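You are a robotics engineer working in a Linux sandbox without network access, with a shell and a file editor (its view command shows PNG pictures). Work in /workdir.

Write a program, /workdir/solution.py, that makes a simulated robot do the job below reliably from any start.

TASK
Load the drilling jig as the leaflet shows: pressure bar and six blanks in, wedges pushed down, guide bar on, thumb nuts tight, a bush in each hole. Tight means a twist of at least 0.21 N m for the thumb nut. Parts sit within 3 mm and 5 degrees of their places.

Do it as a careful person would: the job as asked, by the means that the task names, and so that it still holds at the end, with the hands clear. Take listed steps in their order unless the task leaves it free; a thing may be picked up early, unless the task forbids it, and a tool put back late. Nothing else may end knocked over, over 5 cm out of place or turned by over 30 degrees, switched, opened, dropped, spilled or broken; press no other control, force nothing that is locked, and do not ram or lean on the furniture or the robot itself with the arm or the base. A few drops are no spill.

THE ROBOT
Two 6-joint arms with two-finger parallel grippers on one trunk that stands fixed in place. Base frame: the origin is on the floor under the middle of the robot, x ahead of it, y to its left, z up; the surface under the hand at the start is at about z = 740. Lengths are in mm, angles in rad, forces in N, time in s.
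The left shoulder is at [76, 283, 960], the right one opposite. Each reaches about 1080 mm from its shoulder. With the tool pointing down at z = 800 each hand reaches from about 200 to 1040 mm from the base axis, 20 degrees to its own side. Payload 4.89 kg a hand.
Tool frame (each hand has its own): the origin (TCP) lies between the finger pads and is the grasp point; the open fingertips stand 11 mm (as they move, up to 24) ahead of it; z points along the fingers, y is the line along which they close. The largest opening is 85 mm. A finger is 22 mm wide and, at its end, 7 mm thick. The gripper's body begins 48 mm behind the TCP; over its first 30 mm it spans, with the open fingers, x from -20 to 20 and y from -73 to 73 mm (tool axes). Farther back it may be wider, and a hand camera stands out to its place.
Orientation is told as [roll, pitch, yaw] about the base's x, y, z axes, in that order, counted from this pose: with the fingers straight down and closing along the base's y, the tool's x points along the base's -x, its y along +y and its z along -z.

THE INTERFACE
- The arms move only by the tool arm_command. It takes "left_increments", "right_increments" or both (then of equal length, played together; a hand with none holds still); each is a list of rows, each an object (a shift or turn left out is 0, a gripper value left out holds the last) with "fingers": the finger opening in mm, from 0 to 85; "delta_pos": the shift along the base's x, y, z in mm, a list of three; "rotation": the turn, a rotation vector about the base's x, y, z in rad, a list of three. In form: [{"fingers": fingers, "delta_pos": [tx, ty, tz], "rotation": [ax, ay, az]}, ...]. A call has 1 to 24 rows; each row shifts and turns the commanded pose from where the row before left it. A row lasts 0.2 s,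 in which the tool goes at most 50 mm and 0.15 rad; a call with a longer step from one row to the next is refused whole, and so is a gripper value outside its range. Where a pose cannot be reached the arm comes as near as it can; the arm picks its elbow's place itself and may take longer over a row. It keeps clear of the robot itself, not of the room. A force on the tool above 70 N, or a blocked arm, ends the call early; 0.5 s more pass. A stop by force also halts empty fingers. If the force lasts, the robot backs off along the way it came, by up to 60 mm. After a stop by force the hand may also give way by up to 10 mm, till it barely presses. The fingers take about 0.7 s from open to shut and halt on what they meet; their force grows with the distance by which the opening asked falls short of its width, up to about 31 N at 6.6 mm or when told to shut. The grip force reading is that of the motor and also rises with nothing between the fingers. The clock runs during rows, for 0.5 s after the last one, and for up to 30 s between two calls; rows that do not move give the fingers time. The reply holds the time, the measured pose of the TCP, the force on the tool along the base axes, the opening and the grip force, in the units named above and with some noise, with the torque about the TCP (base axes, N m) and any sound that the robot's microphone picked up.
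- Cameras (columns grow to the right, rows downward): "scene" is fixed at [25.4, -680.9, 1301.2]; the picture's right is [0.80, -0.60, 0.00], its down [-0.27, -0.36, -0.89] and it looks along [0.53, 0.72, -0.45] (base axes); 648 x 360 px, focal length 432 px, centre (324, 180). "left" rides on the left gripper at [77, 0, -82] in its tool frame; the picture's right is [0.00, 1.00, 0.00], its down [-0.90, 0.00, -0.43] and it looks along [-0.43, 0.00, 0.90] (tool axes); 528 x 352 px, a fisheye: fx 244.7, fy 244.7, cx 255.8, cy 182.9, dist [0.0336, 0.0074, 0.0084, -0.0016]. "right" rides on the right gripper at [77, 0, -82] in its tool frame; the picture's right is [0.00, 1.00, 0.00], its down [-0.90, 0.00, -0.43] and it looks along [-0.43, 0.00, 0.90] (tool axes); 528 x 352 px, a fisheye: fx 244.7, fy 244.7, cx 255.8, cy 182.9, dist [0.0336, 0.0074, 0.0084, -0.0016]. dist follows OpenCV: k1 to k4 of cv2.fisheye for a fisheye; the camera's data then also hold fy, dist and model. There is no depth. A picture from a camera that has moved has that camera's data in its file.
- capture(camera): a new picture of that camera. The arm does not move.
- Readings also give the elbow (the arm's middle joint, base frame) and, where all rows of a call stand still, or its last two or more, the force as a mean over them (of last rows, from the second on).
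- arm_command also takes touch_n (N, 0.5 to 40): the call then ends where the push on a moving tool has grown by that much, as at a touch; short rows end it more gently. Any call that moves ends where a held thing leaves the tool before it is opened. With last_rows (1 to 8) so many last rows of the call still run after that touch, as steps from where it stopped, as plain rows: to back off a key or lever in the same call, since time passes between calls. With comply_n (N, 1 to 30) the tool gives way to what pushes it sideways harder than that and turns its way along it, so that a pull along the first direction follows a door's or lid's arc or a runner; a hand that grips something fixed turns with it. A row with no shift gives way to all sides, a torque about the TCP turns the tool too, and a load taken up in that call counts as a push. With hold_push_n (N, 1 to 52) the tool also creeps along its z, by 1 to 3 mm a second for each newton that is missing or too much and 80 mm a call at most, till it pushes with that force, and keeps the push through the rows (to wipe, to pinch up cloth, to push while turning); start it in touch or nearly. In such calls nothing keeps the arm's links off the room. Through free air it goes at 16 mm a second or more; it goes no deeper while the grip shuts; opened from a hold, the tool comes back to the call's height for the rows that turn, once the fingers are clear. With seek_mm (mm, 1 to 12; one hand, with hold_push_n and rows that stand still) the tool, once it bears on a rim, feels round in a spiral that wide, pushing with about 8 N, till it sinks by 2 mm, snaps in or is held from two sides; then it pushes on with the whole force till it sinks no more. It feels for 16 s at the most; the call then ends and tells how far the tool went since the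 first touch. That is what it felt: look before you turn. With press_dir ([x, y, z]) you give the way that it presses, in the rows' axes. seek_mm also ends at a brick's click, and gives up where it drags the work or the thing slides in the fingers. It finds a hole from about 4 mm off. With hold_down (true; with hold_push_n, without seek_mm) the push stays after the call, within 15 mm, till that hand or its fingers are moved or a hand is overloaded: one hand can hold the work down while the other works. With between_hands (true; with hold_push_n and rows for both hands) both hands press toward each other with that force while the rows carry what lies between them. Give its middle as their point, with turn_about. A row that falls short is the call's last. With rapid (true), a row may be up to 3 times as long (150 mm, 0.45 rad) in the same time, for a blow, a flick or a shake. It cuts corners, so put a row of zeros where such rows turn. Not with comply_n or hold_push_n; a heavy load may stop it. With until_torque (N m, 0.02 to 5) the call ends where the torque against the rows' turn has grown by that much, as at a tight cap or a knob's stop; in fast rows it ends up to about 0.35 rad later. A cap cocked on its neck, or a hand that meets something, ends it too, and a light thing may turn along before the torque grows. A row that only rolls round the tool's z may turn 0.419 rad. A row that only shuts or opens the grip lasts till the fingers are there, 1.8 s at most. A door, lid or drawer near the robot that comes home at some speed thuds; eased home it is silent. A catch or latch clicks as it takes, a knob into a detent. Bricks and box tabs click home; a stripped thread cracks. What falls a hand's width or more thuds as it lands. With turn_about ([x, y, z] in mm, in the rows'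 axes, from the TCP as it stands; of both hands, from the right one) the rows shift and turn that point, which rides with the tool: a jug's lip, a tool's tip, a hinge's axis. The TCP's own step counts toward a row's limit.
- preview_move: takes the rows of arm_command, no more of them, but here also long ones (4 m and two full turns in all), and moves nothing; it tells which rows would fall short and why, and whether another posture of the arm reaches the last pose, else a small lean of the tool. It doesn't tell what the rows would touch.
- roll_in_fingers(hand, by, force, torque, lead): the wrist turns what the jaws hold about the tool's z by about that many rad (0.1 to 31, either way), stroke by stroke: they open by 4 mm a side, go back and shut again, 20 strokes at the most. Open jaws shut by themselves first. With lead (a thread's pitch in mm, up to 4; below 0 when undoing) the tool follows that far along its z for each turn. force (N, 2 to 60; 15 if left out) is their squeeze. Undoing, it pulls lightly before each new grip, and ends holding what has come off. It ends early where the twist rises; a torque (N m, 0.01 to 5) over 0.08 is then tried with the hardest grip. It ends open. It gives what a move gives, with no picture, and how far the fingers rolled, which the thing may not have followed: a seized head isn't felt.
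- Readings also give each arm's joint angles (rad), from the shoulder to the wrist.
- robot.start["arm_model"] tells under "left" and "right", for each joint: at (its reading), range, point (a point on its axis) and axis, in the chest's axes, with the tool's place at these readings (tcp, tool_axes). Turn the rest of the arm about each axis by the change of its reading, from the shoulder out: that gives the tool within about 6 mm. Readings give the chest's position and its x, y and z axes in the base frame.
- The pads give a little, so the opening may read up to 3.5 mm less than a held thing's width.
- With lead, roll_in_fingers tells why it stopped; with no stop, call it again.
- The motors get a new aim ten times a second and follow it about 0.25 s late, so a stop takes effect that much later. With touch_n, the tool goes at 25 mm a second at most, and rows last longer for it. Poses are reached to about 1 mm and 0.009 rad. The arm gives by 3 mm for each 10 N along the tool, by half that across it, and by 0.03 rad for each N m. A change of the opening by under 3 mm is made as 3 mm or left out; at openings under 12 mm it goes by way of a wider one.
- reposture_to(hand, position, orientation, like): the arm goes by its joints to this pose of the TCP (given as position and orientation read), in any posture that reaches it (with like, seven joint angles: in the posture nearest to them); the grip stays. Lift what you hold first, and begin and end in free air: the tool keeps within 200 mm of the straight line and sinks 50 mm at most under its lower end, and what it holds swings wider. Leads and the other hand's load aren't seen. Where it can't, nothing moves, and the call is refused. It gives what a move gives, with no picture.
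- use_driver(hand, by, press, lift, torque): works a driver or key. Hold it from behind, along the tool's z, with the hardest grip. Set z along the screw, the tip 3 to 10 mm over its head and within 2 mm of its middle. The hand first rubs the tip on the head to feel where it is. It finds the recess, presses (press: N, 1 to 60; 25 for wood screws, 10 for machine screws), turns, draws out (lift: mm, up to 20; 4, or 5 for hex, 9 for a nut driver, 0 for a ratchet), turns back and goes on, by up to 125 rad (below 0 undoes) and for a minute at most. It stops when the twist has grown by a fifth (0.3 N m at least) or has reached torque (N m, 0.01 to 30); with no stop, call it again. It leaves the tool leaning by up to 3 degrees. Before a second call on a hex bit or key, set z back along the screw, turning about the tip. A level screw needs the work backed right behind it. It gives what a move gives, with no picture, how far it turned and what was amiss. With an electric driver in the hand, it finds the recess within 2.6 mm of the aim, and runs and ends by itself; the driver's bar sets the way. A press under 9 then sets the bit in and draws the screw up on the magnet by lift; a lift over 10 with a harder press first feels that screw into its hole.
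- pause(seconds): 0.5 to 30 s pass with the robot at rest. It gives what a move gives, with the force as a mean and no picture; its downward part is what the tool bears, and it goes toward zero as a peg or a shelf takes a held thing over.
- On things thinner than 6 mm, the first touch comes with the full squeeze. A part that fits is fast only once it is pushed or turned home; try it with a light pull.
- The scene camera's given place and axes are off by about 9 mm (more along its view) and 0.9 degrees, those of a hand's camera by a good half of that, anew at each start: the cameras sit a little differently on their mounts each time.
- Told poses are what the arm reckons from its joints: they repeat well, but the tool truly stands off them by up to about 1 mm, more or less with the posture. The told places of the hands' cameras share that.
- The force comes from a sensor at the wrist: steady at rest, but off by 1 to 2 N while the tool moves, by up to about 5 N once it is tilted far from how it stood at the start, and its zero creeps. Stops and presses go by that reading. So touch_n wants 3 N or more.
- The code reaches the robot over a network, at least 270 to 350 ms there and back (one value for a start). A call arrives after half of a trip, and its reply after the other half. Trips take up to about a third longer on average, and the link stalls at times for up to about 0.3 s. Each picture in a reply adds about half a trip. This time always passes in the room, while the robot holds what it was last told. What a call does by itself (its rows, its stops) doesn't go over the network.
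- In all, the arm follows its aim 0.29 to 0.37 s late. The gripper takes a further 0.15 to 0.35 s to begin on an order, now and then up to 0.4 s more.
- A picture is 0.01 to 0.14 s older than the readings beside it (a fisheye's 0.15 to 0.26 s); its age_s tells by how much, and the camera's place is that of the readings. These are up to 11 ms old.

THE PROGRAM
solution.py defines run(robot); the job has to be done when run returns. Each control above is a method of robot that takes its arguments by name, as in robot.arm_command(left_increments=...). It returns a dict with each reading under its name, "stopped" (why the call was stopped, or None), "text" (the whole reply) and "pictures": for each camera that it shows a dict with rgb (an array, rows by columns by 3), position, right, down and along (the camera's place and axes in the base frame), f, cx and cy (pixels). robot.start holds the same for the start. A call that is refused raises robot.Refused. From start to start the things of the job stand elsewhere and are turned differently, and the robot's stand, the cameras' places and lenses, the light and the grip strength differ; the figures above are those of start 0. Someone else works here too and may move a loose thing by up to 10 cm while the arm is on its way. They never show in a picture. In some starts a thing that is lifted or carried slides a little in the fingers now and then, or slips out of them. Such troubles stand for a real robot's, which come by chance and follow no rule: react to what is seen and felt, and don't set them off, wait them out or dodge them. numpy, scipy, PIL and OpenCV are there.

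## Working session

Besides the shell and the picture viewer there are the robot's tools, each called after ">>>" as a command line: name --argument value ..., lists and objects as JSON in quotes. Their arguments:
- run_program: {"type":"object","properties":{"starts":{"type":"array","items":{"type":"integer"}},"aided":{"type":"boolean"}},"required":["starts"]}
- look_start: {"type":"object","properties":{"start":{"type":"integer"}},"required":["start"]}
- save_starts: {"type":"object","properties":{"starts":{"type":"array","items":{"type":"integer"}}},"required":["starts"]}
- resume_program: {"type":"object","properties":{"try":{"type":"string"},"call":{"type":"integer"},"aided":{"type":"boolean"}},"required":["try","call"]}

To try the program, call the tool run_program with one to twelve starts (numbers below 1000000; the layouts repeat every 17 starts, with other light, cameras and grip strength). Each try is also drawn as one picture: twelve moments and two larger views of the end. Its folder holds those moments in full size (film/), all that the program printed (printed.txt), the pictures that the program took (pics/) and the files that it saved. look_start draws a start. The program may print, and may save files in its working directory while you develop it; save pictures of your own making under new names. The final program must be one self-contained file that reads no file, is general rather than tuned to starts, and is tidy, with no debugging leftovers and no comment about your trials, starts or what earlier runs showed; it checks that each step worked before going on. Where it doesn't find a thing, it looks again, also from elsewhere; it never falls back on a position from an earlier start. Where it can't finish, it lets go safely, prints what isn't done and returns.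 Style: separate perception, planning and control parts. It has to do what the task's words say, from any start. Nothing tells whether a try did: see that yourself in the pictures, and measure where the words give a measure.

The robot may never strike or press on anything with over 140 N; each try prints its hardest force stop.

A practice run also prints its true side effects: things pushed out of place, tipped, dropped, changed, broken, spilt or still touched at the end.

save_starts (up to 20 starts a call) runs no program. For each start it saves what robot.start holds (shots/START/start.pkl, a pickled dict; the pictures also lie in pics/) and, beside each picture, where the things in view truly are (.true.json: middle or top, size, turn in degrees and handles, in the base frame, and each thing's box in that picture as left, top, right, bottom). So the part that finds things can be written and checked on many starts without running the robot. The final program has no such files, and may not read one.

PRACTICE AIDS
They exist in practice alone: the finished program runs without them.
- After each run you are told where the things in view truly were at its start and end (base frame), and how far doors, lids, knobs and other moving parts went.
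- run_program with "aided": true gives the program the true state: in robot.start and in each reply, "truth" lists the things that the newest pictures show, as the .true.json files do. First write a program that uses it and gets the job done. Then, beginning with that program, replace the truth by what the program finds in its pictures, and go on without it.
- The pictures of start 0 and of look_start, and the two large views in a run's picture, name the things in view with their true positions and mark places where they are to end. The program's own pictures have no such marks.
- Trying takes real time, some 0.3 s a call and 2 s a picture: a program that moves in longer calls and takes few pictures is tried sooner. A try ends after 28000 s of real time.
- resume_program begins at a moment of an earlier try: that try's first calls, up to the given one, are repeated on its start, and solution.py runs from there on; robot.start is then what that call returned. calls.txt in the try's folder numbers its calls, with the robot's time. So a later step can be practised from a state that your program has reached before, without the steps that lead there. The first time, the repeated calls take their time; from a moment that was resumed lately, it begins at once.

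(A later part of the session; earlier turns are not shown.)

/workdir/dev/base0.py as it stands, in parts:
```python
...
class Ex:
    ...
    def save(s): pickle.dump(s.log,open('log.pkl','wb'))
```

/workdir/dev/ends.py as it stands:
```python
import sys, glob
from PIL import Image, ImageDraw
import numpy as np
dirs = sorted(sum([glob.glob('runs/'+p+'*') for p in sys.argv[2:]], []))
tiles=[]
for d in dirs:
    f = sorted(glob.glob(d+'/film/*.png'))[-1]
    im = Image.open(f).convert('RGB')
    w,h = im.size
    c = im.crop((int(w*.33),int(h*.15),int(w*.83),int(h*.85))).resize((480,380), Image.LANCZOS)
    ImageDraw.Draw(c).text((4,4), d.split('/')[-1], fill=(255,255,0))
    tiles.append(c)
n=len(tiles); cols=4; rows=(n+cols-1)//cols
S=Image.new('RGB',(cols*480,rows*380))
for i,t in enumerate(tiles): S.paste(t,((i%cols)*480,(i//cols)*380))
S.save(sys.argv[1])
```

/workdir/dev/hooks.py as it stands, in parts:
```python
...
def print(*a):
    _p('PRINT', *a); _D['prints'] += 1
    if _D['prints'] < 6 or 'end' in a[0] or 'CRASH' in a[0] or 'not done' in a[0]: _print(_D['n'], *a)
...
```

>>> run_program --starts '[224,225,226,227,228,229,230,231,232,233,234,235]'

```text
start 224: the program ran to its end; ended at 1387 s after 437 calls; force stops 0; side effects: none; picture: runs/067_start224/film.png
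truly, at the start (base frame, mm): pressure bar middle [473.0, -11.0, 765.0], turned -89.0 degrees; guide bar middle [623.0, -198.0, 748.0], turned -1.0 degrees; slat blank middle [440.0, 230.0, 806.0], turned -68.0 degrees; slat blank middle [485.0, 249.0, 806.0], turned -68.0 degrees; slat blank middle [529.0, 267.0, 806.0], turned -68.0 degrees; slat blank middle [573.0, 285.0, 806.0], turned -68.0 degrees; slat blank middle [550.0, 215.0, 806.0], turned -68.0 degrees; slat blank middle [595.0, 233.0, 806.0], turned -68.0 degrees; clamping wedge middle [461.0, 179.0, 786.0], turned -68.0 degrees; clamping wedge middle [506.0, 197.0, 786.0], turned -68.0 degrees; drill bush middle [550.0, -333.0, 753.0], turned 105.0 degrees; drill bush middle [446.0, -310.0, 753.0], turned -7.0 degrees; drill bush middle [385.0, -202.0, 753.0], turned -1.0 degrees; drill bush middle [894.0, -354.0, 753.0], turned 4.0 degrees; drill bush middle [769.0, -147.0, 753.0], turned -76.0 degrees; drill bush middle [428.0, -86.0, 753.0], turned -123.0 degrees
truly, at the end (base frame, mm): pressure bar middle [617.0, 20.0, 785.0], turned -90.0 degrees; guide bar middle [639.0, 20.0, 888.0], turned 90.0 degrees; slat blank middle [638.0, -65.0, 820.0], turned -90.0 degrees; slat blank middle [638.0, -31.0, 820.0], turned -90.0 degrees; slat blank middle [638.0, 71.0, 820.0], turned -90.0 degrees; slat blank middle [638.0, 105.0, 820.0], turned -90.0 degrees; slat blank middle [638.0, 37.0, 820.0], turned -90.0 degrees; slat blank middle [638.0, 3.0, 820.0], turned -90.0 degrees; clamping wedge middle [603.0, -32.0, 806.0], turned -90.0 degrees; clamping wedge middle [603.0, 71.0, 806.0], turned -90.0 degrees; drill bush middle [639.0, 71.0, 894.0], turned 153.0 degrees; drill bush middle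 [639.0, 3.0, 894.0], turned 60.0 degrees; drill bush middle [639.0, 105.0, 894.0], turned 58.0 degrees; drill bush middle [639.0, -31.0, 894.0], turned 54.0 degrees; drill bush middle [639.0, 36.0, 894.0], turned -37.0 degrees; drill bush middle [639.0, -66.0, 894.0], turned -45.0 degrees
trouble: the right hand does not hold the bush as it should

start 225: the program ran to its end; ended at 1370 s after 426 calls; force stops 0; side effects: none; picture: runs/067_start225/film.png
truly, at the start (base frame, mm): pressure bar middle [437.0, -106.0, 765.0], turned 178.0 degrees; guide bar middle [628.0, -240.0, 748.0], turned 0.0 degrees; slat blank middle [430.0, 261.0, 806.0], turned -85.0 degrees; slat blank middle [478.0, 264.0, 806.0], turned -85.0 degrees; slat blank middle [526.0, 268.0, 806.0], turned -85.0 degrees; slat blank middle [574.0, 272.0, 806.0], turned -85.0 degrees; slat blank middle [530.0, 213.0, 806.0], turned -85.0 degrees; slat blank middle [578.0, 216.0, 806.0], turned -85.0 degrees; clamping wedge middle [435.0, 205.0, 786.0], turned -85.0 degrees; clamping wedge middle [482.0, 209.0, 786.0], turned -85.0 degrees; drill bush middle [888.0, -325.0, 753.0], turned -24.0 degrees; drill bush middle [776.0, -189.0, 753.0], turned 153.0 degrees; drill bush middle [733.0, -149.0, 753.0], turned 138.0 degrees; drill bush middle [570.0, -404.0, 753.0], turned 79.0 degrees; drill bush middle [716.0, -22.0, 753.0], turned 136.0 degrees; drill bush middle [343.0, -254.0, 753.0], turned -73.0 degrees
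truly, at the end (base frame, mm): pressure bar middle [617.0, -31.0, 785.0], turned -90.0 degrees; guide bar middle [638.0, -31.0, 888.0], turned 90.0 degrees; slat blank middle [638.0, -115.0, 820.0], turned -90.0 degrees; slat blank middle [638.0, -81.0, 820.0], turned -90.0 degrees; slat blank middle [638.0, -47.0, 820.0], turned -90.0 degrees; slat blank middle [638.0, 55.0, 820.0], turned -90.0 degrees; slat blank middle [638.0, 21.0, 820.0], turned -90.0 degrees; slat blank middle [638.0, -13.0, 820.0], turned -90.0 degrees; clamping wedge middle [603.0, 20.0, 806.0], turned -90.0 degrees; clamping wedge middle [603.0, -81.0, 806.0], turned -90.0 degrees; drill bush middle [639.0, -116.0, 894.0], turned 54.0 degrees; drill bush middle [638.0, -48.0, 894.0], turned -148.0 degrees; drill bush middle [638.0, 20.0, 894.0], turned 57.0 degrees; drill bush middle [638.0, -82.0, 894.0], turned 136.0 degrees; drill bush middle [638.0, 54.0, 894.0], turned 137.0 degrees; drill bush middle [639.0, -14.0, 894.0], turned -33.0 degrees

start 226: the program ran to its end; ended at 1363 s after 423 calls; force stops 0; side effects: none; picture: runs/067_start226/film.png
truly, at the start (base frame, mm): pressure bar middle [409.0, -104.0, 765.0], turned 174.0 degrees; guide bar middle [672.0, -249.0, 748.0], turned 2.0 degrees; slat blank middle [625.0, 289.0, 806.0], turned -117.0 degrees; slat blank middle [668.0, 267.0, 806.0], turned -117.0 degrees; slat blank middle [710.0, 245.0, 806.0], turned -117.0 degrees; slat blank middle [753.0, 223.0, 806.0], turned -117.0 degrees; slat blank middle [685.0, 195.0, 806.0], turned -117.0 degrees; slat blank middle [727.0, 173.0, 806.0], turned -117.0 degrees; clamping wedge middle [599.0, 239.0, 786.0], turned -117.0 degrees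; clamping wedge middle [642.0, 217.0, 786.0], turned -117.0 degrees; drill bush middle [807.0, -91.0, 753.0], turned 173.0 degrees; drill bush middle [671.0, -413.0, 753.0], turned -92.0 degrees; drill bush middle [459.0, -234.0, 753.0], turned 174.0 degrees; drill bush middle [567.0, -125.0, 753.0], turned 55.0 degrees; drill bush middle [758.0, -182.0, 753.0], turned 86.0 degrees; drill bush middle [786.0, 65.0, 753.0], turned -56.0 degrees
truly, at the end (base frame, mm): pressure bar middle [667.0, -31.0, 785.0], turned -90.0 degrees; guide bar middle [689.0, -31.0, 888.0], turned 90.0 degrees; slat blank middle [688.0, 21.0, 820.0], turned -90.0 degrees; slat blank middle [688.0, 55.0, 820.0], turned -90.0 degrees; slat blank middle [688.0, -13.0, 820.0], turned -90.0 degrees; slat blank middle [688.0, -115.0, 820.0], turned -90.0 degrees; slat blank middle [688.0, -47.0, 820.0], turned -90.0 degrees; slat blank middle [688.0, -81.0, 820.0], turned -90.0 degrees; clamping wedge middle [653.0, -82.0, 806.0], turned -90.0 degrees; clamping wedge middle [653.0, 21.0, 806.0], turned -90.0 degrees; drill bush middle [689.0, -47.0, 894.0], turned -130.0 degrees; drill bush middle [689.0, -116.0, 895.0], turned -110.0 degrees; drill bush middle [689.0, -82.0, 894.0], turned -143.0 degrees; drill bush middle [688.0, 21.0, 894.0], turned 142.0 degrees; drill bush middle [688.0, 54.0, 894.0], turned 135.0 degrees; drill bush middle [689.0, -14.0, 894.0], turned -147.0 degrees

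start 227: the program ran to its end; ended at 1465 s after 459 calls; force stops 0; side effects: none; picture: runs/067_start227/film.png
truly, at the start (base frame, mm): pressure bar middle [592.0, -36.0, 765.0], turned -100.0 degrees; guide bar middle [671.0, -231.0, 748.0], turned -2.0 degrees; slat blank middle [582.0, 225.0, 806.0], turned -72.0 degrees; slat blank middle [628.0, 240.0, 806.0], turned -72.0 degrees; slat blank middle [673.0, 255.0, 806.0], turned -72.0 degrees; slat blank middle [719.0, 270.0, 806.0], turned -72.0 degrees; slat blank middle [691.0, 202.0, 806.0], turned -72.0 degrees; slat blank middle [736.0, 217.0, 806.0], turned -72.0 degrees; clamping wedge middle [600.0, 172.0, 786.0], turned -72.0 degrees; clamping wedge middle [645.0, 187.0, 786.0], turned -72.0 degrees; drill bush middle [661.0, -466.0, 753.0], turned -134.0 degrees; drill bush middle [539.0, -289.0, 753.0], turned 147.0 degrees; drill bush middle [795.0, -28.0, 753.0], turned 62.0 degrees; drill bush middle [593.0, -307.0, 753.0], turned 96.0 degrees; drill bush middle [382.0, -177.0, 753.0], turned 178.0 degrees; drill bush middle [789.0, -148.0, 753.0], turned 160.0 degrees
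truly, at the end (base frame, mm): pressure bar middle [667.0, -30.0, 785.0], turned -90.0 degrees; guide bar middle [688.0, -30.0, 888.0], turned 90.0 degrees; slat blank middle [688.0, -115.0, 820.0], turned -90.0 degrees; slat blank middle [688.0, -47.0, 820.0], turned -90.0 degrees; slat blank middle [688.0, -13.0, 820.0], turned -90.0 degrees; slat blank middle [688.0, 55.0, 820.0], turned -90.0 degrees; slat blank middle [688.0, -81.0, 820.0], turned -90.0 degrees; slat blank middle [688.0, 21.0, 820.0], turned -90.0 degrees; clamping wedge middle [653.0, -82.0, 806.0], turned -90.0 degrees; clamping wedge middle [653.0, 21.0, 806.0], turned -90.0 degrees; drill bush middle [689.0, -116.0, 894.0], turned -142.0 degrees; drill bush middle [688.0, -13.0, 894.0], turned -135.0 degrees; drill bush middle [688.0, 54.0, 894.0], turned 53.0 degrees; drill bush middle [688.0, -81.0, 894.0], turned 146.0 degrees; drill bush middle [688.0, -47.0, 894.0], turned -112.0 degrees; drill bush middle [688.0, 21.0, 894.0], turned -150.0 degrees
trouble: the right hand does not hold the bush as it should

start 228: the program ran to its end; ended at 1420 s after 458 calls; force stops 0; side effects: none; picture: runs/067_start228/film.png
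truly, at the start (base frame, mm): pressure bar middle [464.0, 7.0, 765.0], turned -168.0 degrees; guide bar middle [623.0, -232.0, 748.0], turned -11.0 degrees; slat blank middle [511.0, 267.0, 806.0], turned -81.0 degrees; slat blank middle [558.0, 275.0, 806.0], turned -81.0 degrees; slat blank middle [605.0, 282.0, 806.0], turned -81.0 degrees; slat blank middle [653.0, 289.0, 806.0], turned -81.0 degrees; slat blank middle [614.0, 227.0, 806.0], turned -81.0 degrees; slat blank middle [661.0, 234.0, 806.0], turned -81.0 degrees; clamping wedge middle [519.0, 212.0, 786.0], turned -81.0 degrees; clamping wedge middle [567.0, 219.0, 786.0], turned -81.0 degrees; drill bush middle [765.0, 5.0, 753.0], turned 144.0 degrees; drill bush middle [506.0, -344.0, 753.0], turned 173.0 degrees; drill bush middle [802.0, -45.0, 753.0], turned -95.0 degrees; drill bush middle [600.0, -381.0, 753.0], turned 55.0 degrees; drill bush middle [867.0, -306.0, 753.0], turned -142.0 degrees; drill bush middle [579.0, -324.0, 753.0], turned -145.0 degrees
truly, at the end (base frame, mm): pressure bar middle [667.0, -29.0, 785.0], turned -90.0 degrees; guide bar middle [688.0, -29.0, 888.0], turned 90.0 degrees; slat blank middle [688.0, -47.0, 820.0], turned -90.0 degrees; slat blank middle [688.0, -81.0, 820.0], turned -90.0 degrees; slat blank middle [688.0, 21.0, 820.0], turned -90.0 degrees; slat blank middle [688.0, 55.0, 820.0], turned -90.0 degrees; slat blank middle [688.0, -13.0, 820.0], turned -90.0 degrees; slat blank middle [688.0, -115.0, 820.0], turned -90.0 degrees; clamping wedge middle [653.0, -82.0, 806.0], turned -90.0 degrees; clamping wedge middle [653.0, 21.0, 806.0], turned -90.0 degrees; drill bush middle [688.0, 56.0, 894.0], turned 154.0 degrees; drill bush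 middle [687.0, -12.0, 894.0], turned -126.0 degrees; drill bush middle [688.0, 22.0, 894.0], turned -38.0 degrees; drill bush middle [688.0, -80.0, 894.0], turned 142.0 degrees; drill bush middle [688.0, -114.0, 894.0], turned -136.0 degrees; drill bush middle [688.0, -46.0, 894.0], turned -56.0 degrees

start 229: the program ran to its end; ended at 1514 s after 478 calls; force stops 0; side effects: none; picture: runs/067_start229/film.png
truly, at the start (base frame, mm): pressure bar middle [493.0, 74.0, 765.0], turned -84.0 degrees; guide bar middle [608.0, -205.0, 748.0], turned 0.0 degrees; slat blank middle [475.0, 343.0, 806.0], turned -109.0 degrees; slat blank middle [520.0, 327.0, 806.0], turned -109.0 degrees; slat blank middle [566.0, 311.0, 806.0], turned -109.0 degrees; slat blank middle [611.0, 295.0, 806.0], turned -109.0 degrees; slat blank middle [547.0, 258.0, 806.0], turned -109.0 degrees; slat blank middle [592.0, 242.0, 806.0], turned -109.0 degrees; clamping wedge middle [457.0, 290.0, 786.0], turned -109.0 degrees; clamping wedge middle [502.0, 274.0, 786.0], turned -109.0 degrees; drill bush middle [481.0, -397.0, 753.0], turned 8.0 degrees; drill bush middle [626.0, -383.0, 753.0], turned 105.0 degrees; drill bush middle [396.0, -50.0, 753.0], turned 44.0 degrees; drill bush middle [552.0, -35.0, 748.0], turned 82.0 degrees; drill bush middle [528.0, -93.0, 753.0], turned -49.0 degrees; drill bush middle [369.0, -288.0, 753.0], turned 119.0 degrees
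truly, at the end (base frame, mm): pressure bar middle [617.0, 19.0, 785.0], turned -90.0 degrees; guide bar middle [638.0, 20.0, 888.0], turned 90.0 degrees; slat blank middle [638.0, -65.0, 820.0], turned -90.0 degrees; slat blank middle [638.0, 71.0, 820.0], turned -90.0 degrees; slat blank middle [638.0, 105.0, 820.0], turned -90.0 degrees; slat blank middle [638.0, 3.0, 820.0], turned -90.0 degrees; slat blank middle [638.0, 37.0, 820.0], turned -90.0 degrees; slat blank middle [638.0, -31.0, 820.0], turned -90.0 degrees; clamping wedge middle [603.0, -31.0, 806.0], turned -90.0 degrees; clamping wedge middle [603.0, 71.0, 806.0], turned -90.0 degrees; drill bush middle [639.0, 3.0, 894.0], turned 80.0 degrees; drill bush middle [638.0, -31.0, 894.0], turned -140.0 degrees; drill bush middle [638.0, 37.0, 894.0], turned 64.0 degrees; drill bush middle [638.0, 105.0, 894.0], turned 48.0 degrees; drill bush middle [639.0, 71.0, 894.0], turned 55.0 degrees; drill bush middle [638.0, -65.0, 894.0], turned 141.0 degrees

start 230: the program ran to its end; ended at 1354 s after 431 calls; force stops 0; side effects: none; picture: runs/067_start230/film.png
truly, at the start (base frame, mm): pressure bar middle [485.0, 97.0, 765.0], turned 7.0 degrees; guide bar middle [373.0, -162.0, 748.0], turned -67.0 degrees; slat blank middle [597.0, 225.0, 806.0], turned -87.0 degrees; slat blank middle [645.0, 227.0, 806.0], turned -87.0 degrees; slat blank middle [693.0, 229.0, 806.0], turned -87.0 degrees; slat blank middle [741.0, 231.0, 806.0], turned -87.0 degrees; slat blank middle [695.0, 173.0, 806.0], turned -87.0 degrees; slat blank middle [743.0, 175.0, 806.0], turned -87.0 degrees; clamping wedge middle [600.0, 169.0, 786.0], turned -87.0 degrees; clamping wedge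 middle [647.0, 171.0, 786.0], turned -87.0 degrees; drill bush middle [430.0, -374.0, 753.0], turned 40.0 degrees; drill bush middle [463.0, -453.0, 753.0], turned 29.0 degrees; drill bush middle [751.0, -72.0, 753.0], turned 170.0 degrees; drill bush middle [521.0, -237.0, 753.0], turned -27.0 degrees; drill bush middle [718.0, -113.0, 753.0], turned -117.0 degrees; drill bush middle [481.0, -377.0, 753.0], turned -81.0 degrees
truly, at the end (base frame, mm): pressure bar middle [617.0, -81.0, 785.0], turned 90.0 degrees; guide bar middle [638.0, -81.0, 888.0], turned -90.0 degrees; slat blank middle [638.0, -131.0, 820.0], turned -90.0 degrees; slat blank middle [638.0, -29.0, 820.0], turned -90.0 degrees; slat blank middle [638.0, -97.0, 820.0], turned -90.0 degrees; slat blank middle [638.0, -63.0, 820.0], turned -90.0 degrees; slat blank middle [638.0, -165.0, 820.0], turned -90.0 degrees; slat blank middle [638.0, 5.0, 820.0], turned -90.0 degrees; clamping wedge middle [603.0, -132.0, 806.0], turned -90.0 degrees; clamping wedge middle [603.0, -29.0, 806.0], turned -90.0 degrees; drill bush middle [638.0, -165.0, 894.0], turned 129.0 degrees; drill bush middle [638.0, -132.0, 894.0], turned -24.0 degrees; drill bush middle [638.0, -64.0, 894.0], turned -137.0 degrees; drill bush middle [638.0, 4.0, 894.0], turned -37.0 degrees; drill bush middle [638.0, -30.0, 894.0], turned 135.0 degrees; drill bush middle [638.0, -98.0, 894.0], turned -33.0 degrees

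start 231: the program ran to its end; ended at 1573 s after 493 calls; force stops 0; side effects: none; picture: runs/067_start231/film.png
truly, at the start (base frame, mm): pressure bar middle [537.0, 9.0, 765.0], turned -90.0 degrees; guide bar middle [463.0, -41.0, 748.0], turned -88.0 degrees; slat blank middle [493.0, 292.0, 806.0], turned -91.0 degrees; slat blank middle [541.0, 291.0, 806.0], turned -91.0 degrees; slat blank middle [589.0, 290.0, 806.0], turned -91.0 degrees; slat blank middle [637.0, 289.0, 806.0], turned -91.0 degrees; slat blank middle [587.0, 234.0, 806.0], turned -91.0 degrees; slat blank middle [635.0, 233.0, 806.0], turned -91.0 degrees; clamping wedge middle [491.0, 236.0, 786.0], turned -91.0 degrees; clamping wedge middle [539.0, 235.0, 786.0], turned -91.0 degrees; drill bush middle [645.0, -188.0, 753.0], turned -32.0 degrees; drill bush middle [810.0, -335.0, 753.0], turned -68.0 degrees; drill bush middle [815.0, -163.0, 753.0], turned 162.0 degrees; drill bush middle [697.0, -85.0, 748.0], turned 85.0 degrees; drill bush middle [708.0, 29.0, 753.0], turned -37.0 degrees; drill bush middle [718.0, -187.0, 753.0], turned -160.0 degrees
truly, at the end (base frame, mm): pressure bar middle [617.0, 20.0, 785.0], turned -90.0 degrees; guide bar middle [639.0, 20.0, 888.0], turned -90.0 degrees; slat blank middle [638.0, 105.0, 820.0], turned -90.0 degrees; slat blank middle [638.0, 71.0, 820.0], turned -90.0 degrees; slat blank middle [638.0, -31.0, 820.0], turned -90.0 degrees; slat blank middle [638.0, 37.0, 820.0], turned -90.0 degrees; slat blank middle [638.0, 3.0, 820.0], turned -90.0 degrees; slat blank middle [638.0, -65.0, 820.0], turned -90.0 degrees; clamping wedge middle [603.0, -31.0, 806.0], turned -90.0 degrees; clamping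 wedge middle [603.0, 70.0, 806.0], turned -90.0 degrees; drill bush middle [639.0, 37.0, 894.0], turned -41.0 degrees; drill bush middle [638.0, -64.0, 894.0], turned -18.0 degrees; drill bush middle [639.0, -30.0, 894.0], turned 161.0 degrees; drill bush middle [639.0, 72.0, 894.0], turned 136.0 degrees; drill bush middle [639.0, 105.0, 894.0], turned -27.0 degrees; drill bush middle [639.0, 3.0, 894.0], turned -121.0 degrees

start 232: the program ran to its end; ended at 1463 s after 461 calls; force stops 0; side effects: none; picture: runs/067_start232/film.png
truly, at the start (base frame, mm): pressure bar middle [452.0, 140.0, 765.0], turned -70.0 degrees; guide bar middle [678.0, -190.0, 748.0], turned 0.0 degrees; slat blank middle [619.0, 286.0, 806.0], turned -79.0 degrees; slat blank middle [666.0, 295.0, 806.0], turned -79.0 degrees; slat blank middle [713.0, 304.0, 806.0], turned -79.0 degrees; slat blank middle [761.0, 313.0, 806.0], turned -79.0 degrees; slat blank middle [724.0, 249.0, 806.0], turned -79.0 degrees; slat blank middle [771.0, 258.0, 806.0], turned -79.0 degrees; clamping wedge middle [630.0, 231.0, 786.0], turned -79.0 degrees; clamping wedge middle [677.0, 240.0, 786.0], turned -79.0 degrees; drill bush middle [569.0, -434.0, 753.0], turned 49.0 degrees; drill bush middle [445.0, -267.0, 753.0], turned 5.0 degrees; drill bush middle [477.0, -90.0, 753.0], turned -61.0 degrees; drill bush middle [809.0, -127.0, 753.0], turned 29.0 degrees; drill bush middle [535.0, -302.0, 753.0], turned 131.0 degrees; drill bush middle [403.0, -172.0, 753.0], turned -19.0 degrees
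truly, at the end (base frame, mm): pressure bar middle [667.0, 21.0, 785.0], turned -90.0 degrees; guide bar middle [688.0, 19.0, 888.0], turned 90.0 degrees; slat blank middle [688.0, 3.0, 820.0], turned -90.0 degrees; slat blank middle [688.0, 105.0, 820.0], turned -90.0 degrees; slat blank middle [688.0, 71.0, 820.0], turned -90.0 degrees; slat blank middle [688.0, 37.0, 820.0], turned -90.0 degrees; slat blank middle [688.0, -65.0, 820.0], turned -90.0 degrees; slat blank middle [688.0, -31.0, 820.0], turned -90.0 degrees; clamping wedge middle [653.0, -32.0, 806.0], turned -90.0 degrees; clamping wedge middle [653.0, 71.0, 806.0], turned -90.0 degrees; drill bush middle [689.0, 36.0, 894.0], turned -128.0 degrees; drill bush middle [688.0, -32.0, 894.0], turned 55.0 degrees; drill bush middle [689.0, 104.0, 894.0], turned -41.0 degrees; drill bush middle [689.0, 70.0, 894.0], turned 49.0 degrees; drill bush middle [688.0, -66.0, 894.0], turned 173.0 degrees; drill bush middle [689.0, 2.0, 894.0], turned 41.0 degrees
trouble: the right arm did not arrive: stopped in row 5 (right hand): the held thing left the tool; the commanded pose is now the measured one
trouble: the right arm did not arrive: stopped in row 8 (right hand): the held thing left the tool; the commanded pose is now the measured one

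start 233: the program ran to its end; ended at 1421 s after 424 calls; force stops 0; side effects: none; picture: runs/067_start233/film.png
truly, at the start (base frame, mm): pressure bar middle [452.0, 56.0, 765.0], turned -123.0 degrees; guide bar middle [457.0, -221.0, 748.0], turned 0.0 degrees; slat blank middle [551.0, 290.0, 806.0], turned -95.0 degrees; slat blank middle [599.0, 286.0, 806.0], turned -95.0 degrees; slat blank middle [646.0, 282.0, 806.0], turned -95.0 degrees; slat blank middle [694.0, 278.0, 806.0], turned -95.0 degrees; slat blank middle [642.0, 226.0, 806.0], turned -95.0 degrees; slat blank middle [690.0, 222.0, 806.0], turned -95.0 degrees; clamping wedge middle [546.0, 234.0, 786.0], turned -95.0 degrees; clamping wedge middle [594.0, 230.0, 786.0], turned -95.0 degrees; drill bush middle [721.0, -241.0, 753.0], turned 63.0 degrees; drill bush middle [467.0, -69.0, 753.0], turned 57.0 degrees; drill bush middle [503.0, -312.0, 753.0], turned 86.0 degrees; drill bush middle [820.0, -101.0, 753.0], turned -1.0 degrees; drill bush middle [775.0, -115.0, 753.0], turned 72.0 degrees; drill bush middle [788.0, -213.0, 753.0], turned 35.0 degrees
truly, at the end (base frame, mm): pressure bar middle [667.0, -31.0, 785.0], turned -90.0 degrees; guide bar middle [688.0, -30.0, 888.0], turned 90.0 degrees; slat blank middle [688.0, -115.0, 820.0], turned -90.0 degrees; slat blank middle [688.0, -13.0, 820.0], turned -90.0 degrees; slat blank middle [688.0, 55.0, 820.0], turned -90.0 degrees; slat blank middle [688.0, 21.0, 820.0], turned -90.0 degrees; slat blank middle [688.0, -81.0, 820.0], turned -90.0 degrees; slat blank middle [688.0, -47.0, 820.0], turned -90.0 degrees; clamping wedge middle [653.0, -81.0, 806.0], turned -90.0 degrees;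 clamping wedge middle [653.0, 21.0, 806.0], turned -90.0 degrees; drill bush middle [689.0, -48.0, 894.0], turned 125.0 degrees; drill bush middle [689.0, 21.0, 894.0], turned 135.0 degrees; drill bush middle [688.0, -13.0, 894.0], turned 136.0 degrees; drill bush middle [689.0, -81.0, 894.0], turned 38.0 degrees; drill bush middle [688.0, 54.0, 894.0], turned 40.0 degrees; drill bush middle [688.0, -115.0, 894.0], turned 52.0 degrees

start 234: the program ran to its end; ended at 1428 s after 434 calls; force stops 0; side effects: none; picture: runs/067_start234/film.png
truly, at the start (base frame, mm): pressure bar middle [465.0, -122.0, 765.0], turned 4.0 degrees; guide bar middle [678.0, -190.0, 748.0], turned 0.0 degrees; slat blank middle [494.0, 307.0, 806.0], turned -76.0 degrees; slat blank middle [541.0, 318.0, 806.0], turned -76.0 degrees; slat blank middle [588.0, 330.0, 806.0], turned -76.0 degrees; slat blank middle [634.0, 341.0, 806.0], turned -76.0 degrees; slat blank middle [601.0, 275.0, 806.0], turned -76.0 degrees; slat blank middle [648.0, 287.0, 806.0], turned -76.0 degrees; clamping wedge middle [508.0, 253.0, 786.0], turned -76.0 degrees; clamping wedge middle [554.0, 264.0, 786.0], turned -76.0 degrees; drill bush middle [935.0, -235.0, 753.0], turned 8.0 degrees; drill bush middle [883.0, -324.0, 753.0], turned 121.0 degrees; drill bush middle [553.0, -68.0, 753.0], turned -169.0 degrees; drill bush middle [537.0, -395.0, 753.0], turned 170.0 degrees; drill bush middle [762.0, -105.0, 753.0], turned -25.0 degrees; drill bush middle [779.0, -34.0, 753.0], turned 0.0 degrees
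truly, at the end (base frame, mm): pressure bar middle [667.0, 19.0, 785.0], turned 90.0 degrees; guide bar middle [688.0, 19.0, 888.0], turned 90.0 degrees; slat blank middle [688.0, 3.0, 820.0], turned -90.0 degrees; slat blank middle [688.0, -65.0, 820.0], turned -90.0 degrees; slat blank middle [688.0, 71.0, 820.0], turned -90.0 degrees; slat blank middle [688.0, 105.0, 820.0], turned -90.0 degrees; slat blank middle [688.0, 37.0, 820.0], turned -90.0 degrees; slat blank middle [688.0, -31.0, 820.0], turned -90.0 degrees; clamping wedge middle [653.0, -32.0, 806.0], turned -90.0 degrees; clamping wedge middle [653.0, 71.0, 806.0], turned -90.0 degrees; drill bush middle [688.0, 70.0, 894.0], turned 46.0 degrees; drill bush middle [688.0, -66.0, 894.0], turned -131.0 degrees; drill bush middle [688.0, 36.0, 894.0], turned -139.0 degrees; drill bush middle [688.0, -32.0, 894.0], turned -118.0 degrees; drill bush middle [688.0, 105.0, 894.0], turned 36.0 degrees; drill bush middle [688.0, 2.0, 894.0], turned -107.0 degrees

start 235: the program ran to its end; ended at 1422 s after 432 calls; force stops 0; side effects: none; picture: runs/067_start235/film.png
truly, at the start (base frame, mm): pressure bar middle [488.0, 12.0, 765.0], turned 130.0 degrees; guide bar middle [626.0, -246.0, 748.0], turned 4.0 degrees; slat blank middle [415.0, 217.0, 806.0], turned -84.0 degrees; slat blank middle [463.0, 222.0, 806.0], turned -84.0 degrees; slat blank middle [511.0, 227.0, 806.0], turned -84.0 degrees; slat blank middle [559.0, 232.0, 806.0], turned -84.0 degrees; slat blank middle [517.0, 172.0, 806.0], turned -84.0 degrees; slat blank middle [565.0, 177.0, 806.0], turned -84.0 degrees; clamping wedge middle [421.0, 161.0, 786.0], turned -84.0 degrees; clamping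 wedge middle [469.0, 166.0, 786.0], turned -84.0 degrees; drill bush middle [838.0, -299.0, 753.0], turned -2.0 degrees; drill bush middle [535.0, -136.0, 753.0], turned -3.0 degrees; drill bush middle [547.0, -396.0, 753.0], turned 19.0 degrees; drill bush middle [772.0, -426.0, 753.0], turned -46.0 degrees; drill bush middle [748.0, -111.0, 753.0], turned 92.0 degrees; drill bush middle [409.0, -174.0, 753.0], turned 179.0 degrees
truly, at the end (base frame, mm): pressure bar middle [617.0, -30.0, 785.0], turned 90.0 degrees; guide bar middle [639.0, -31.0, 888.0], turned 90.0 degrees; slat blank middle [638.0, -115.0, 820.0], turned -90.0 degrees; slat blank middle [638.0, -81.0, 820.0], turned -90.0 degrees; slat blank middle [638.0, 21.0, 820.0], turned -90.0 degrees; slat blank middle [638.0, -13.0, 820.0], turned -90.0 degrees; slat blank middle [638.0, 55.0, 820.0], turned -90.0 degrees; slat blank middle [638.0, -47.0, 820.0], turned -90.0 degrees; clamping wedge middle [603.0, 20.0, 806.0], turned -90.0 degrees; clamping wedge middle [603.0, -81.0, 806.0], turned -90.0 degrees; drill bush middle [638.0, -116.0, 894.0], turned 32.0 degrees; drill bush middle [639.0, 54.0, 894.0], turned 55.0 degrees; drill bush middle [639.0, -48.0, 894.0], turned 80.0 degrees; drill bush middle [639.0, -82.0, 895.0], turned 9.0 degrees; drill bush middle [639.0, 20.0, 894.0], turned 76.0 degrees; drill bush middle [639.0, -14.0, 894.0], turned -151.0 degrees
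```

```bash
cd /workdir; cmp solution.py final_v2.py && cmp solution.py runs/067_start235/solution.py && echo same; python3 dev/ends.py /tmp/ends.png 067_; grep -n "roll_in" runs/067_start224/calls.txt | cut -c1-260; head -3 runs/067_start224/calls.txt | cut -c1-200; for d in runs/067_*; do echo $d $(grep -c roll_in $d/calls.txt) $(grep -c "twist at the wrist rose" $d/calls.txt) $(grep -c "left the tool" $d/calls.txt) "| $(cat $d/printed.txt | cut -c1-60 | tr '\n' ';')"; done
```

```text
same
246:246 666.5 s roll_in_fingers
247:247 732.3 s roll_in_fingers
248:248 768.0 s roll_in_fingers
266:266 884.1 s roll_in_fingers
267:267 947.9 s roll_in_fingers
268:268 984.2 s roll_in_fingers
1 2.9 s arm_command
2 5.2 s arm_command
3 5.5 s capture
runs/067_start224 6 0 0 | trouble: the right hand does not hold the bush as it should;
runs/067_start225 6 0 0 | 
runs/067_start226 6 0 0 | 
runs/067_start227 6 0 0 | trouble: the right hand does not hold the bush as it should;
runs/067_start228 6 0 0 | 
runs/067_start229 6 0 0 | 
runs/067_start230 6 0 0 | 
runs/067_start231 6 0 0 | 
runs/067_start232 6 0 0 | trouble: the right arm did not arrive: stopped in row 5 (rig;trouble: the right arm did not arrive: stopped in row 8 (rig;
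runs/067_start233 6 0 0 | 
runs/067_start234 6 0 0 | 
runs/067_start235 6 0 0 | 
```

View /tmp/ends.png

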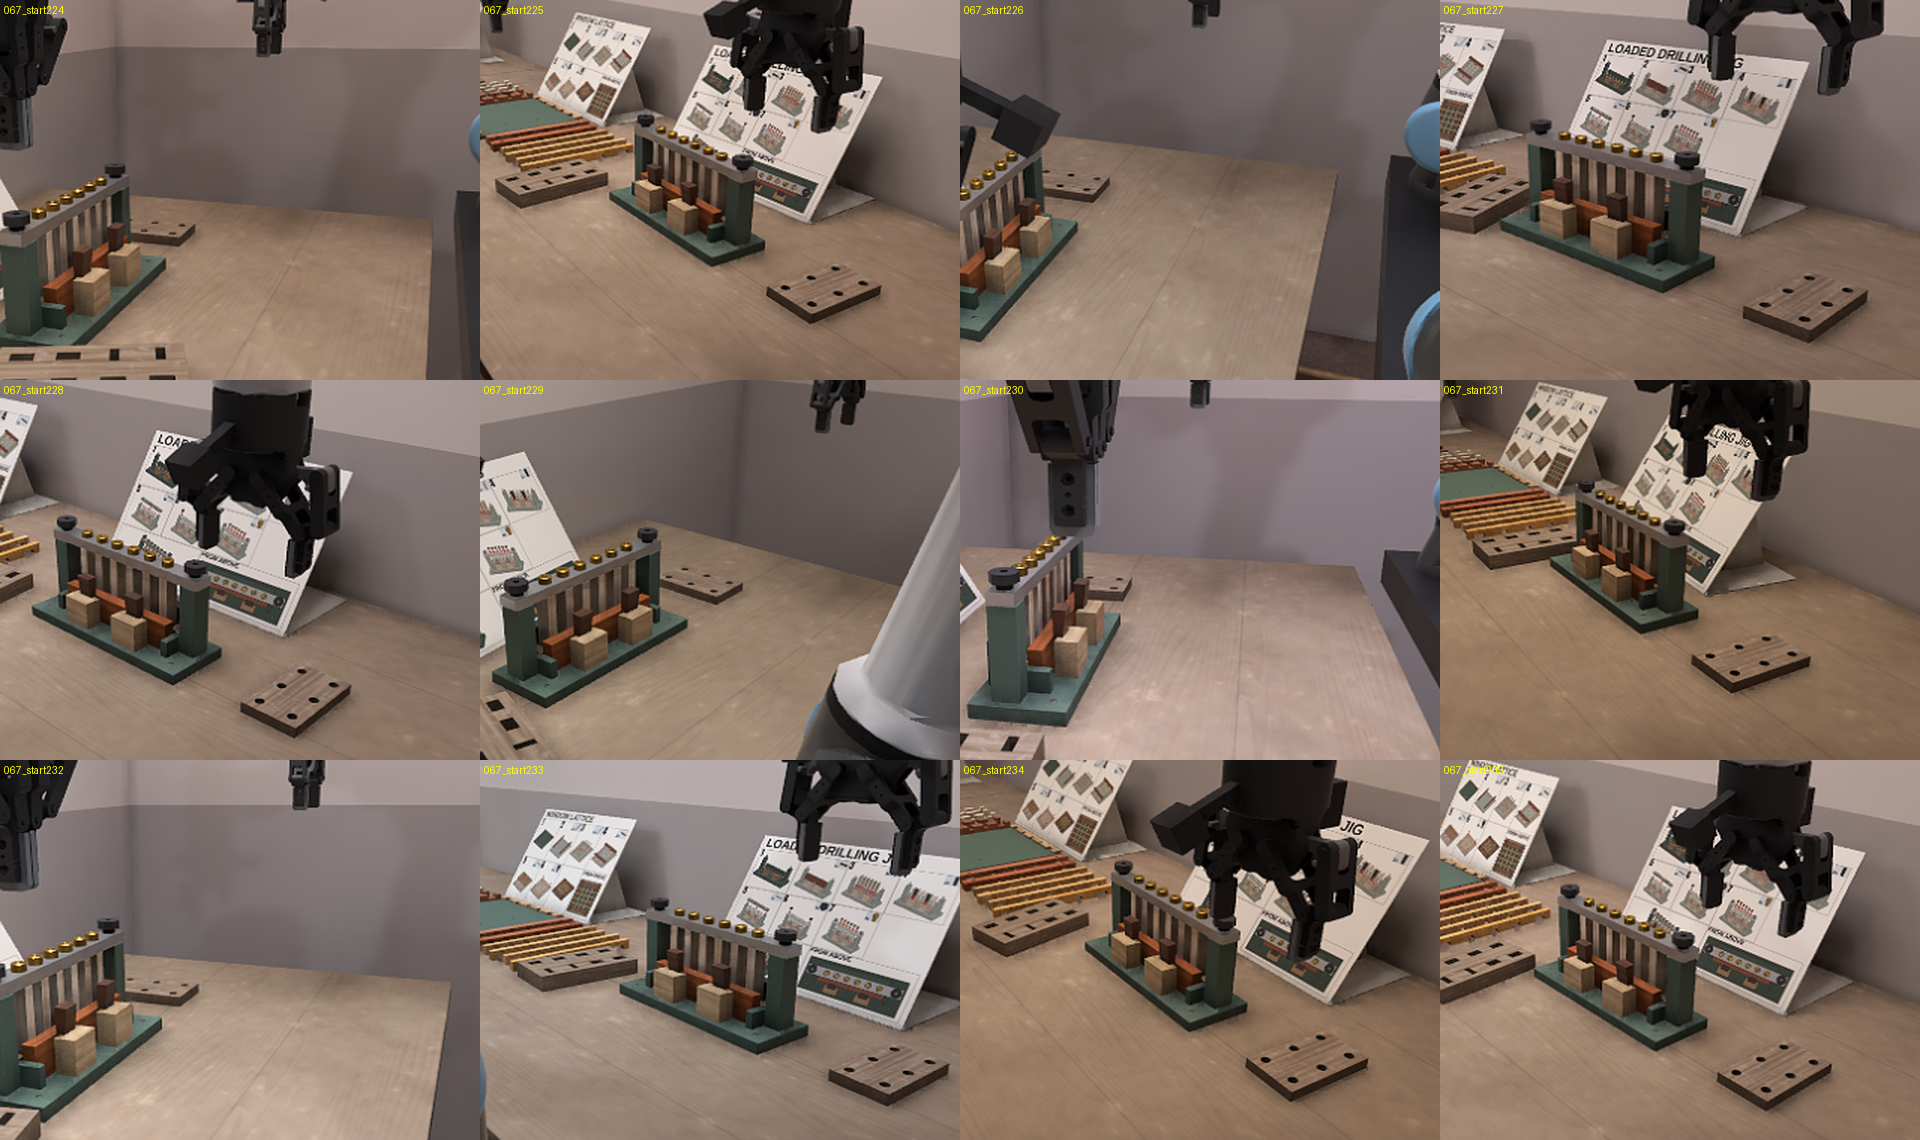

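```bash
cd /workdir; python3 - <<'EOF'
import glob,os
from PIL import Image, ImageDraw
def pics(s): return sorted(glob.glob(f'runs/067_start{s}/pics/*_right.png'),key=lambda f:int(os.path.basename(f).split('_')[0]))
S=Image.new('RGB',(528*3,352))
for i,s in enumerate((226,230,232)):
    im=Image.open(pics(s)[-2]).convert('RGB'); ImageDraw.Draw(im).text((6,6),str(s),fill=(255,255,0)); S.paste(im,(528*i,0))
S.save('/tmp/nuts.png')
for s in (224,227,232):
    L=[l.split() for l in open(f'runs/067_start{s}/calls.txt')]
    rolls=[int(l[0]) for l in L if l[-1]=='roll_in_fingers']
    gaps=[(int(a[0]),round(float(b[1])-float(a[1]))) for a,b in zip(L,L[1:]) if a[-1]=='capture' and b[-1]!='roll_in_fingers' and float(b[1])-float(a[1])>9]
    print(s,'rolls',rolls,'long pauses after a picture',gaps)
EOF
```

```text
224 rolls [246, 247, 248, 266, 267, 268] long pauses after a picture [(43, 36)]
227 rolls [244, 245, 246, 264, 265, 266] long pauses after a picture [(41, 33), (359, 10)]
232 rolls [273, 274, 275, 290, 291, 292] long pauses after a picture [(41, 36), (227, 17), (243, 17), (310, 10)]
```

View /tmp/nuts.png

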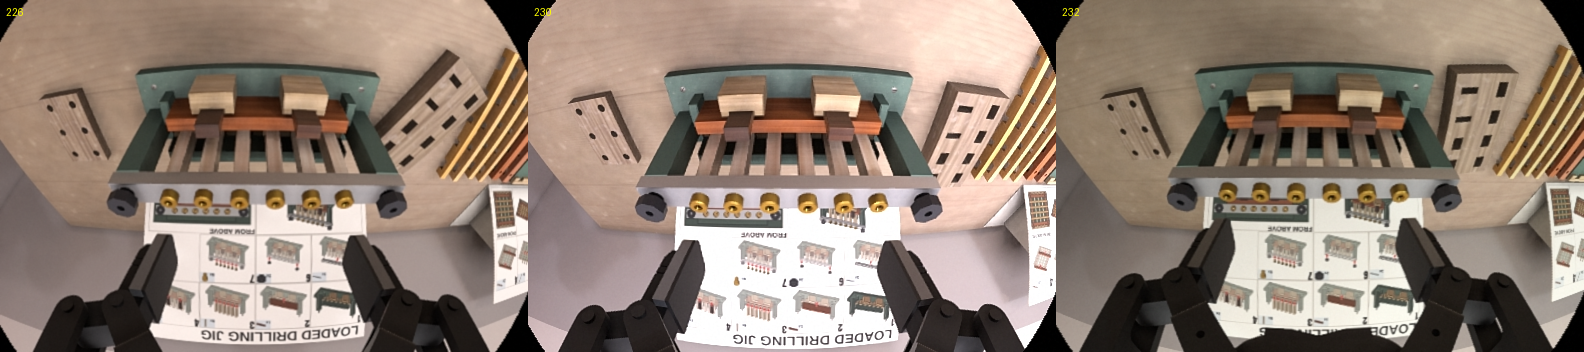

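View /workdir/runs/067_start232/film.png

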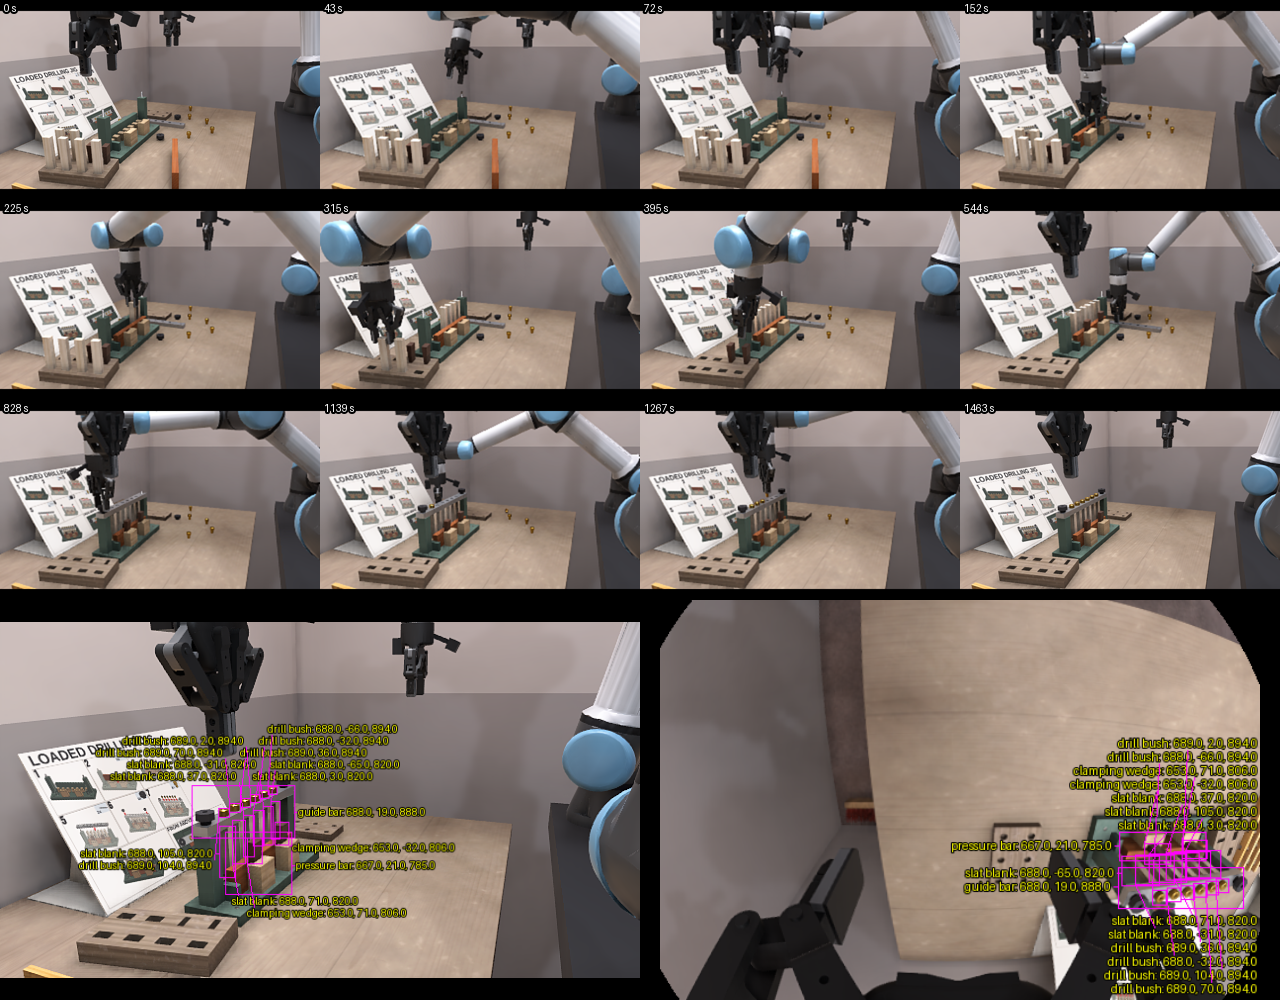

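```bash
cd /workdir; sed -n '214,272p' runs/067_start232/calls.txt | awk '{printf "%s:%s:%s ", $1,$2,substr($4,1,3)}'; echo; python3 - <<'EOF'
import glob,os
from PIL import Image, ImageDraw
d='runs/067_start232'
caps=[int(l.split()[0]) for l in open(d+'/calls.txt') if l.split()[-1]=='capture']
fs=sorted((f for f in glob.glob(d+'/pics/*.png') if not os.path.basename(f).startswith('000')),key=lambda f:int(os.path.basename(f).split('_')[0]))
sel=[(n,f) for n,f in zip(caps,fs[len(fs)-len(caps):]) if 212<=n<=272][:16]
S=Image.new('RGB',(396*4,264*((len(sel)+3)//4)))
for i,(n,f) in enumerate(sel):
    im=Image.open(f).convert('RGB').resize((396,264)); ImageDraw.Draw(im).text((6,6),str(n),fill=(255,255,0)); S.paste(im,(396*(i%4),264*(i//4)))
S.save('/tmp/slip.png')
EOF
```

```text
214:530.4:arm 215:534.6:arm 216:538.5:arm 217:538.9:cap 218:541.3:arm 219:544.0:arm 220:546.4:arm 221:548.3:arm 222:553.2:arm 223:553.6:cap 224:557.7:arm 225:558.0:cap 226:562.1:arm 227:562.5:cap 228:579.1:arm 229:579.4:cap 230:581.8:arm 231:584.4:arm 232:586.1:arm 233:588.6:arm 234:590.0:arm 235:591.7:arm 236:593.4:arm 237:595.8:arm 238:599.7:arm 239:600.0:cap 240:604.1:arm 241:604.5:cap 242:608.6:arm 243:608.9:cap 244:625.6:arm 245:626.0:cap 246:628.4:arm 247:630.9:arm 248:633.0:arm 249:635.6:arm 250:636.9:arm 251:642.4:arm 252:642.7:cap 253:644.8:arm 254:650.3:arm 255:655.8:arm 256:661.4:arm 257:662.7:arm 258:665.0:arm 259:667.6:arm 260:667.9:cap 261:672.6:arm 262:672.9:cap 263:674.9:arm 264:677.4:arm 265:679.5:arm 266:682.0:arm 267:683.4:arm 268:687.6:arm 269:687.9:cap 270:690.0:arm 271:691.9:arm 272:697.0:arm 
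```

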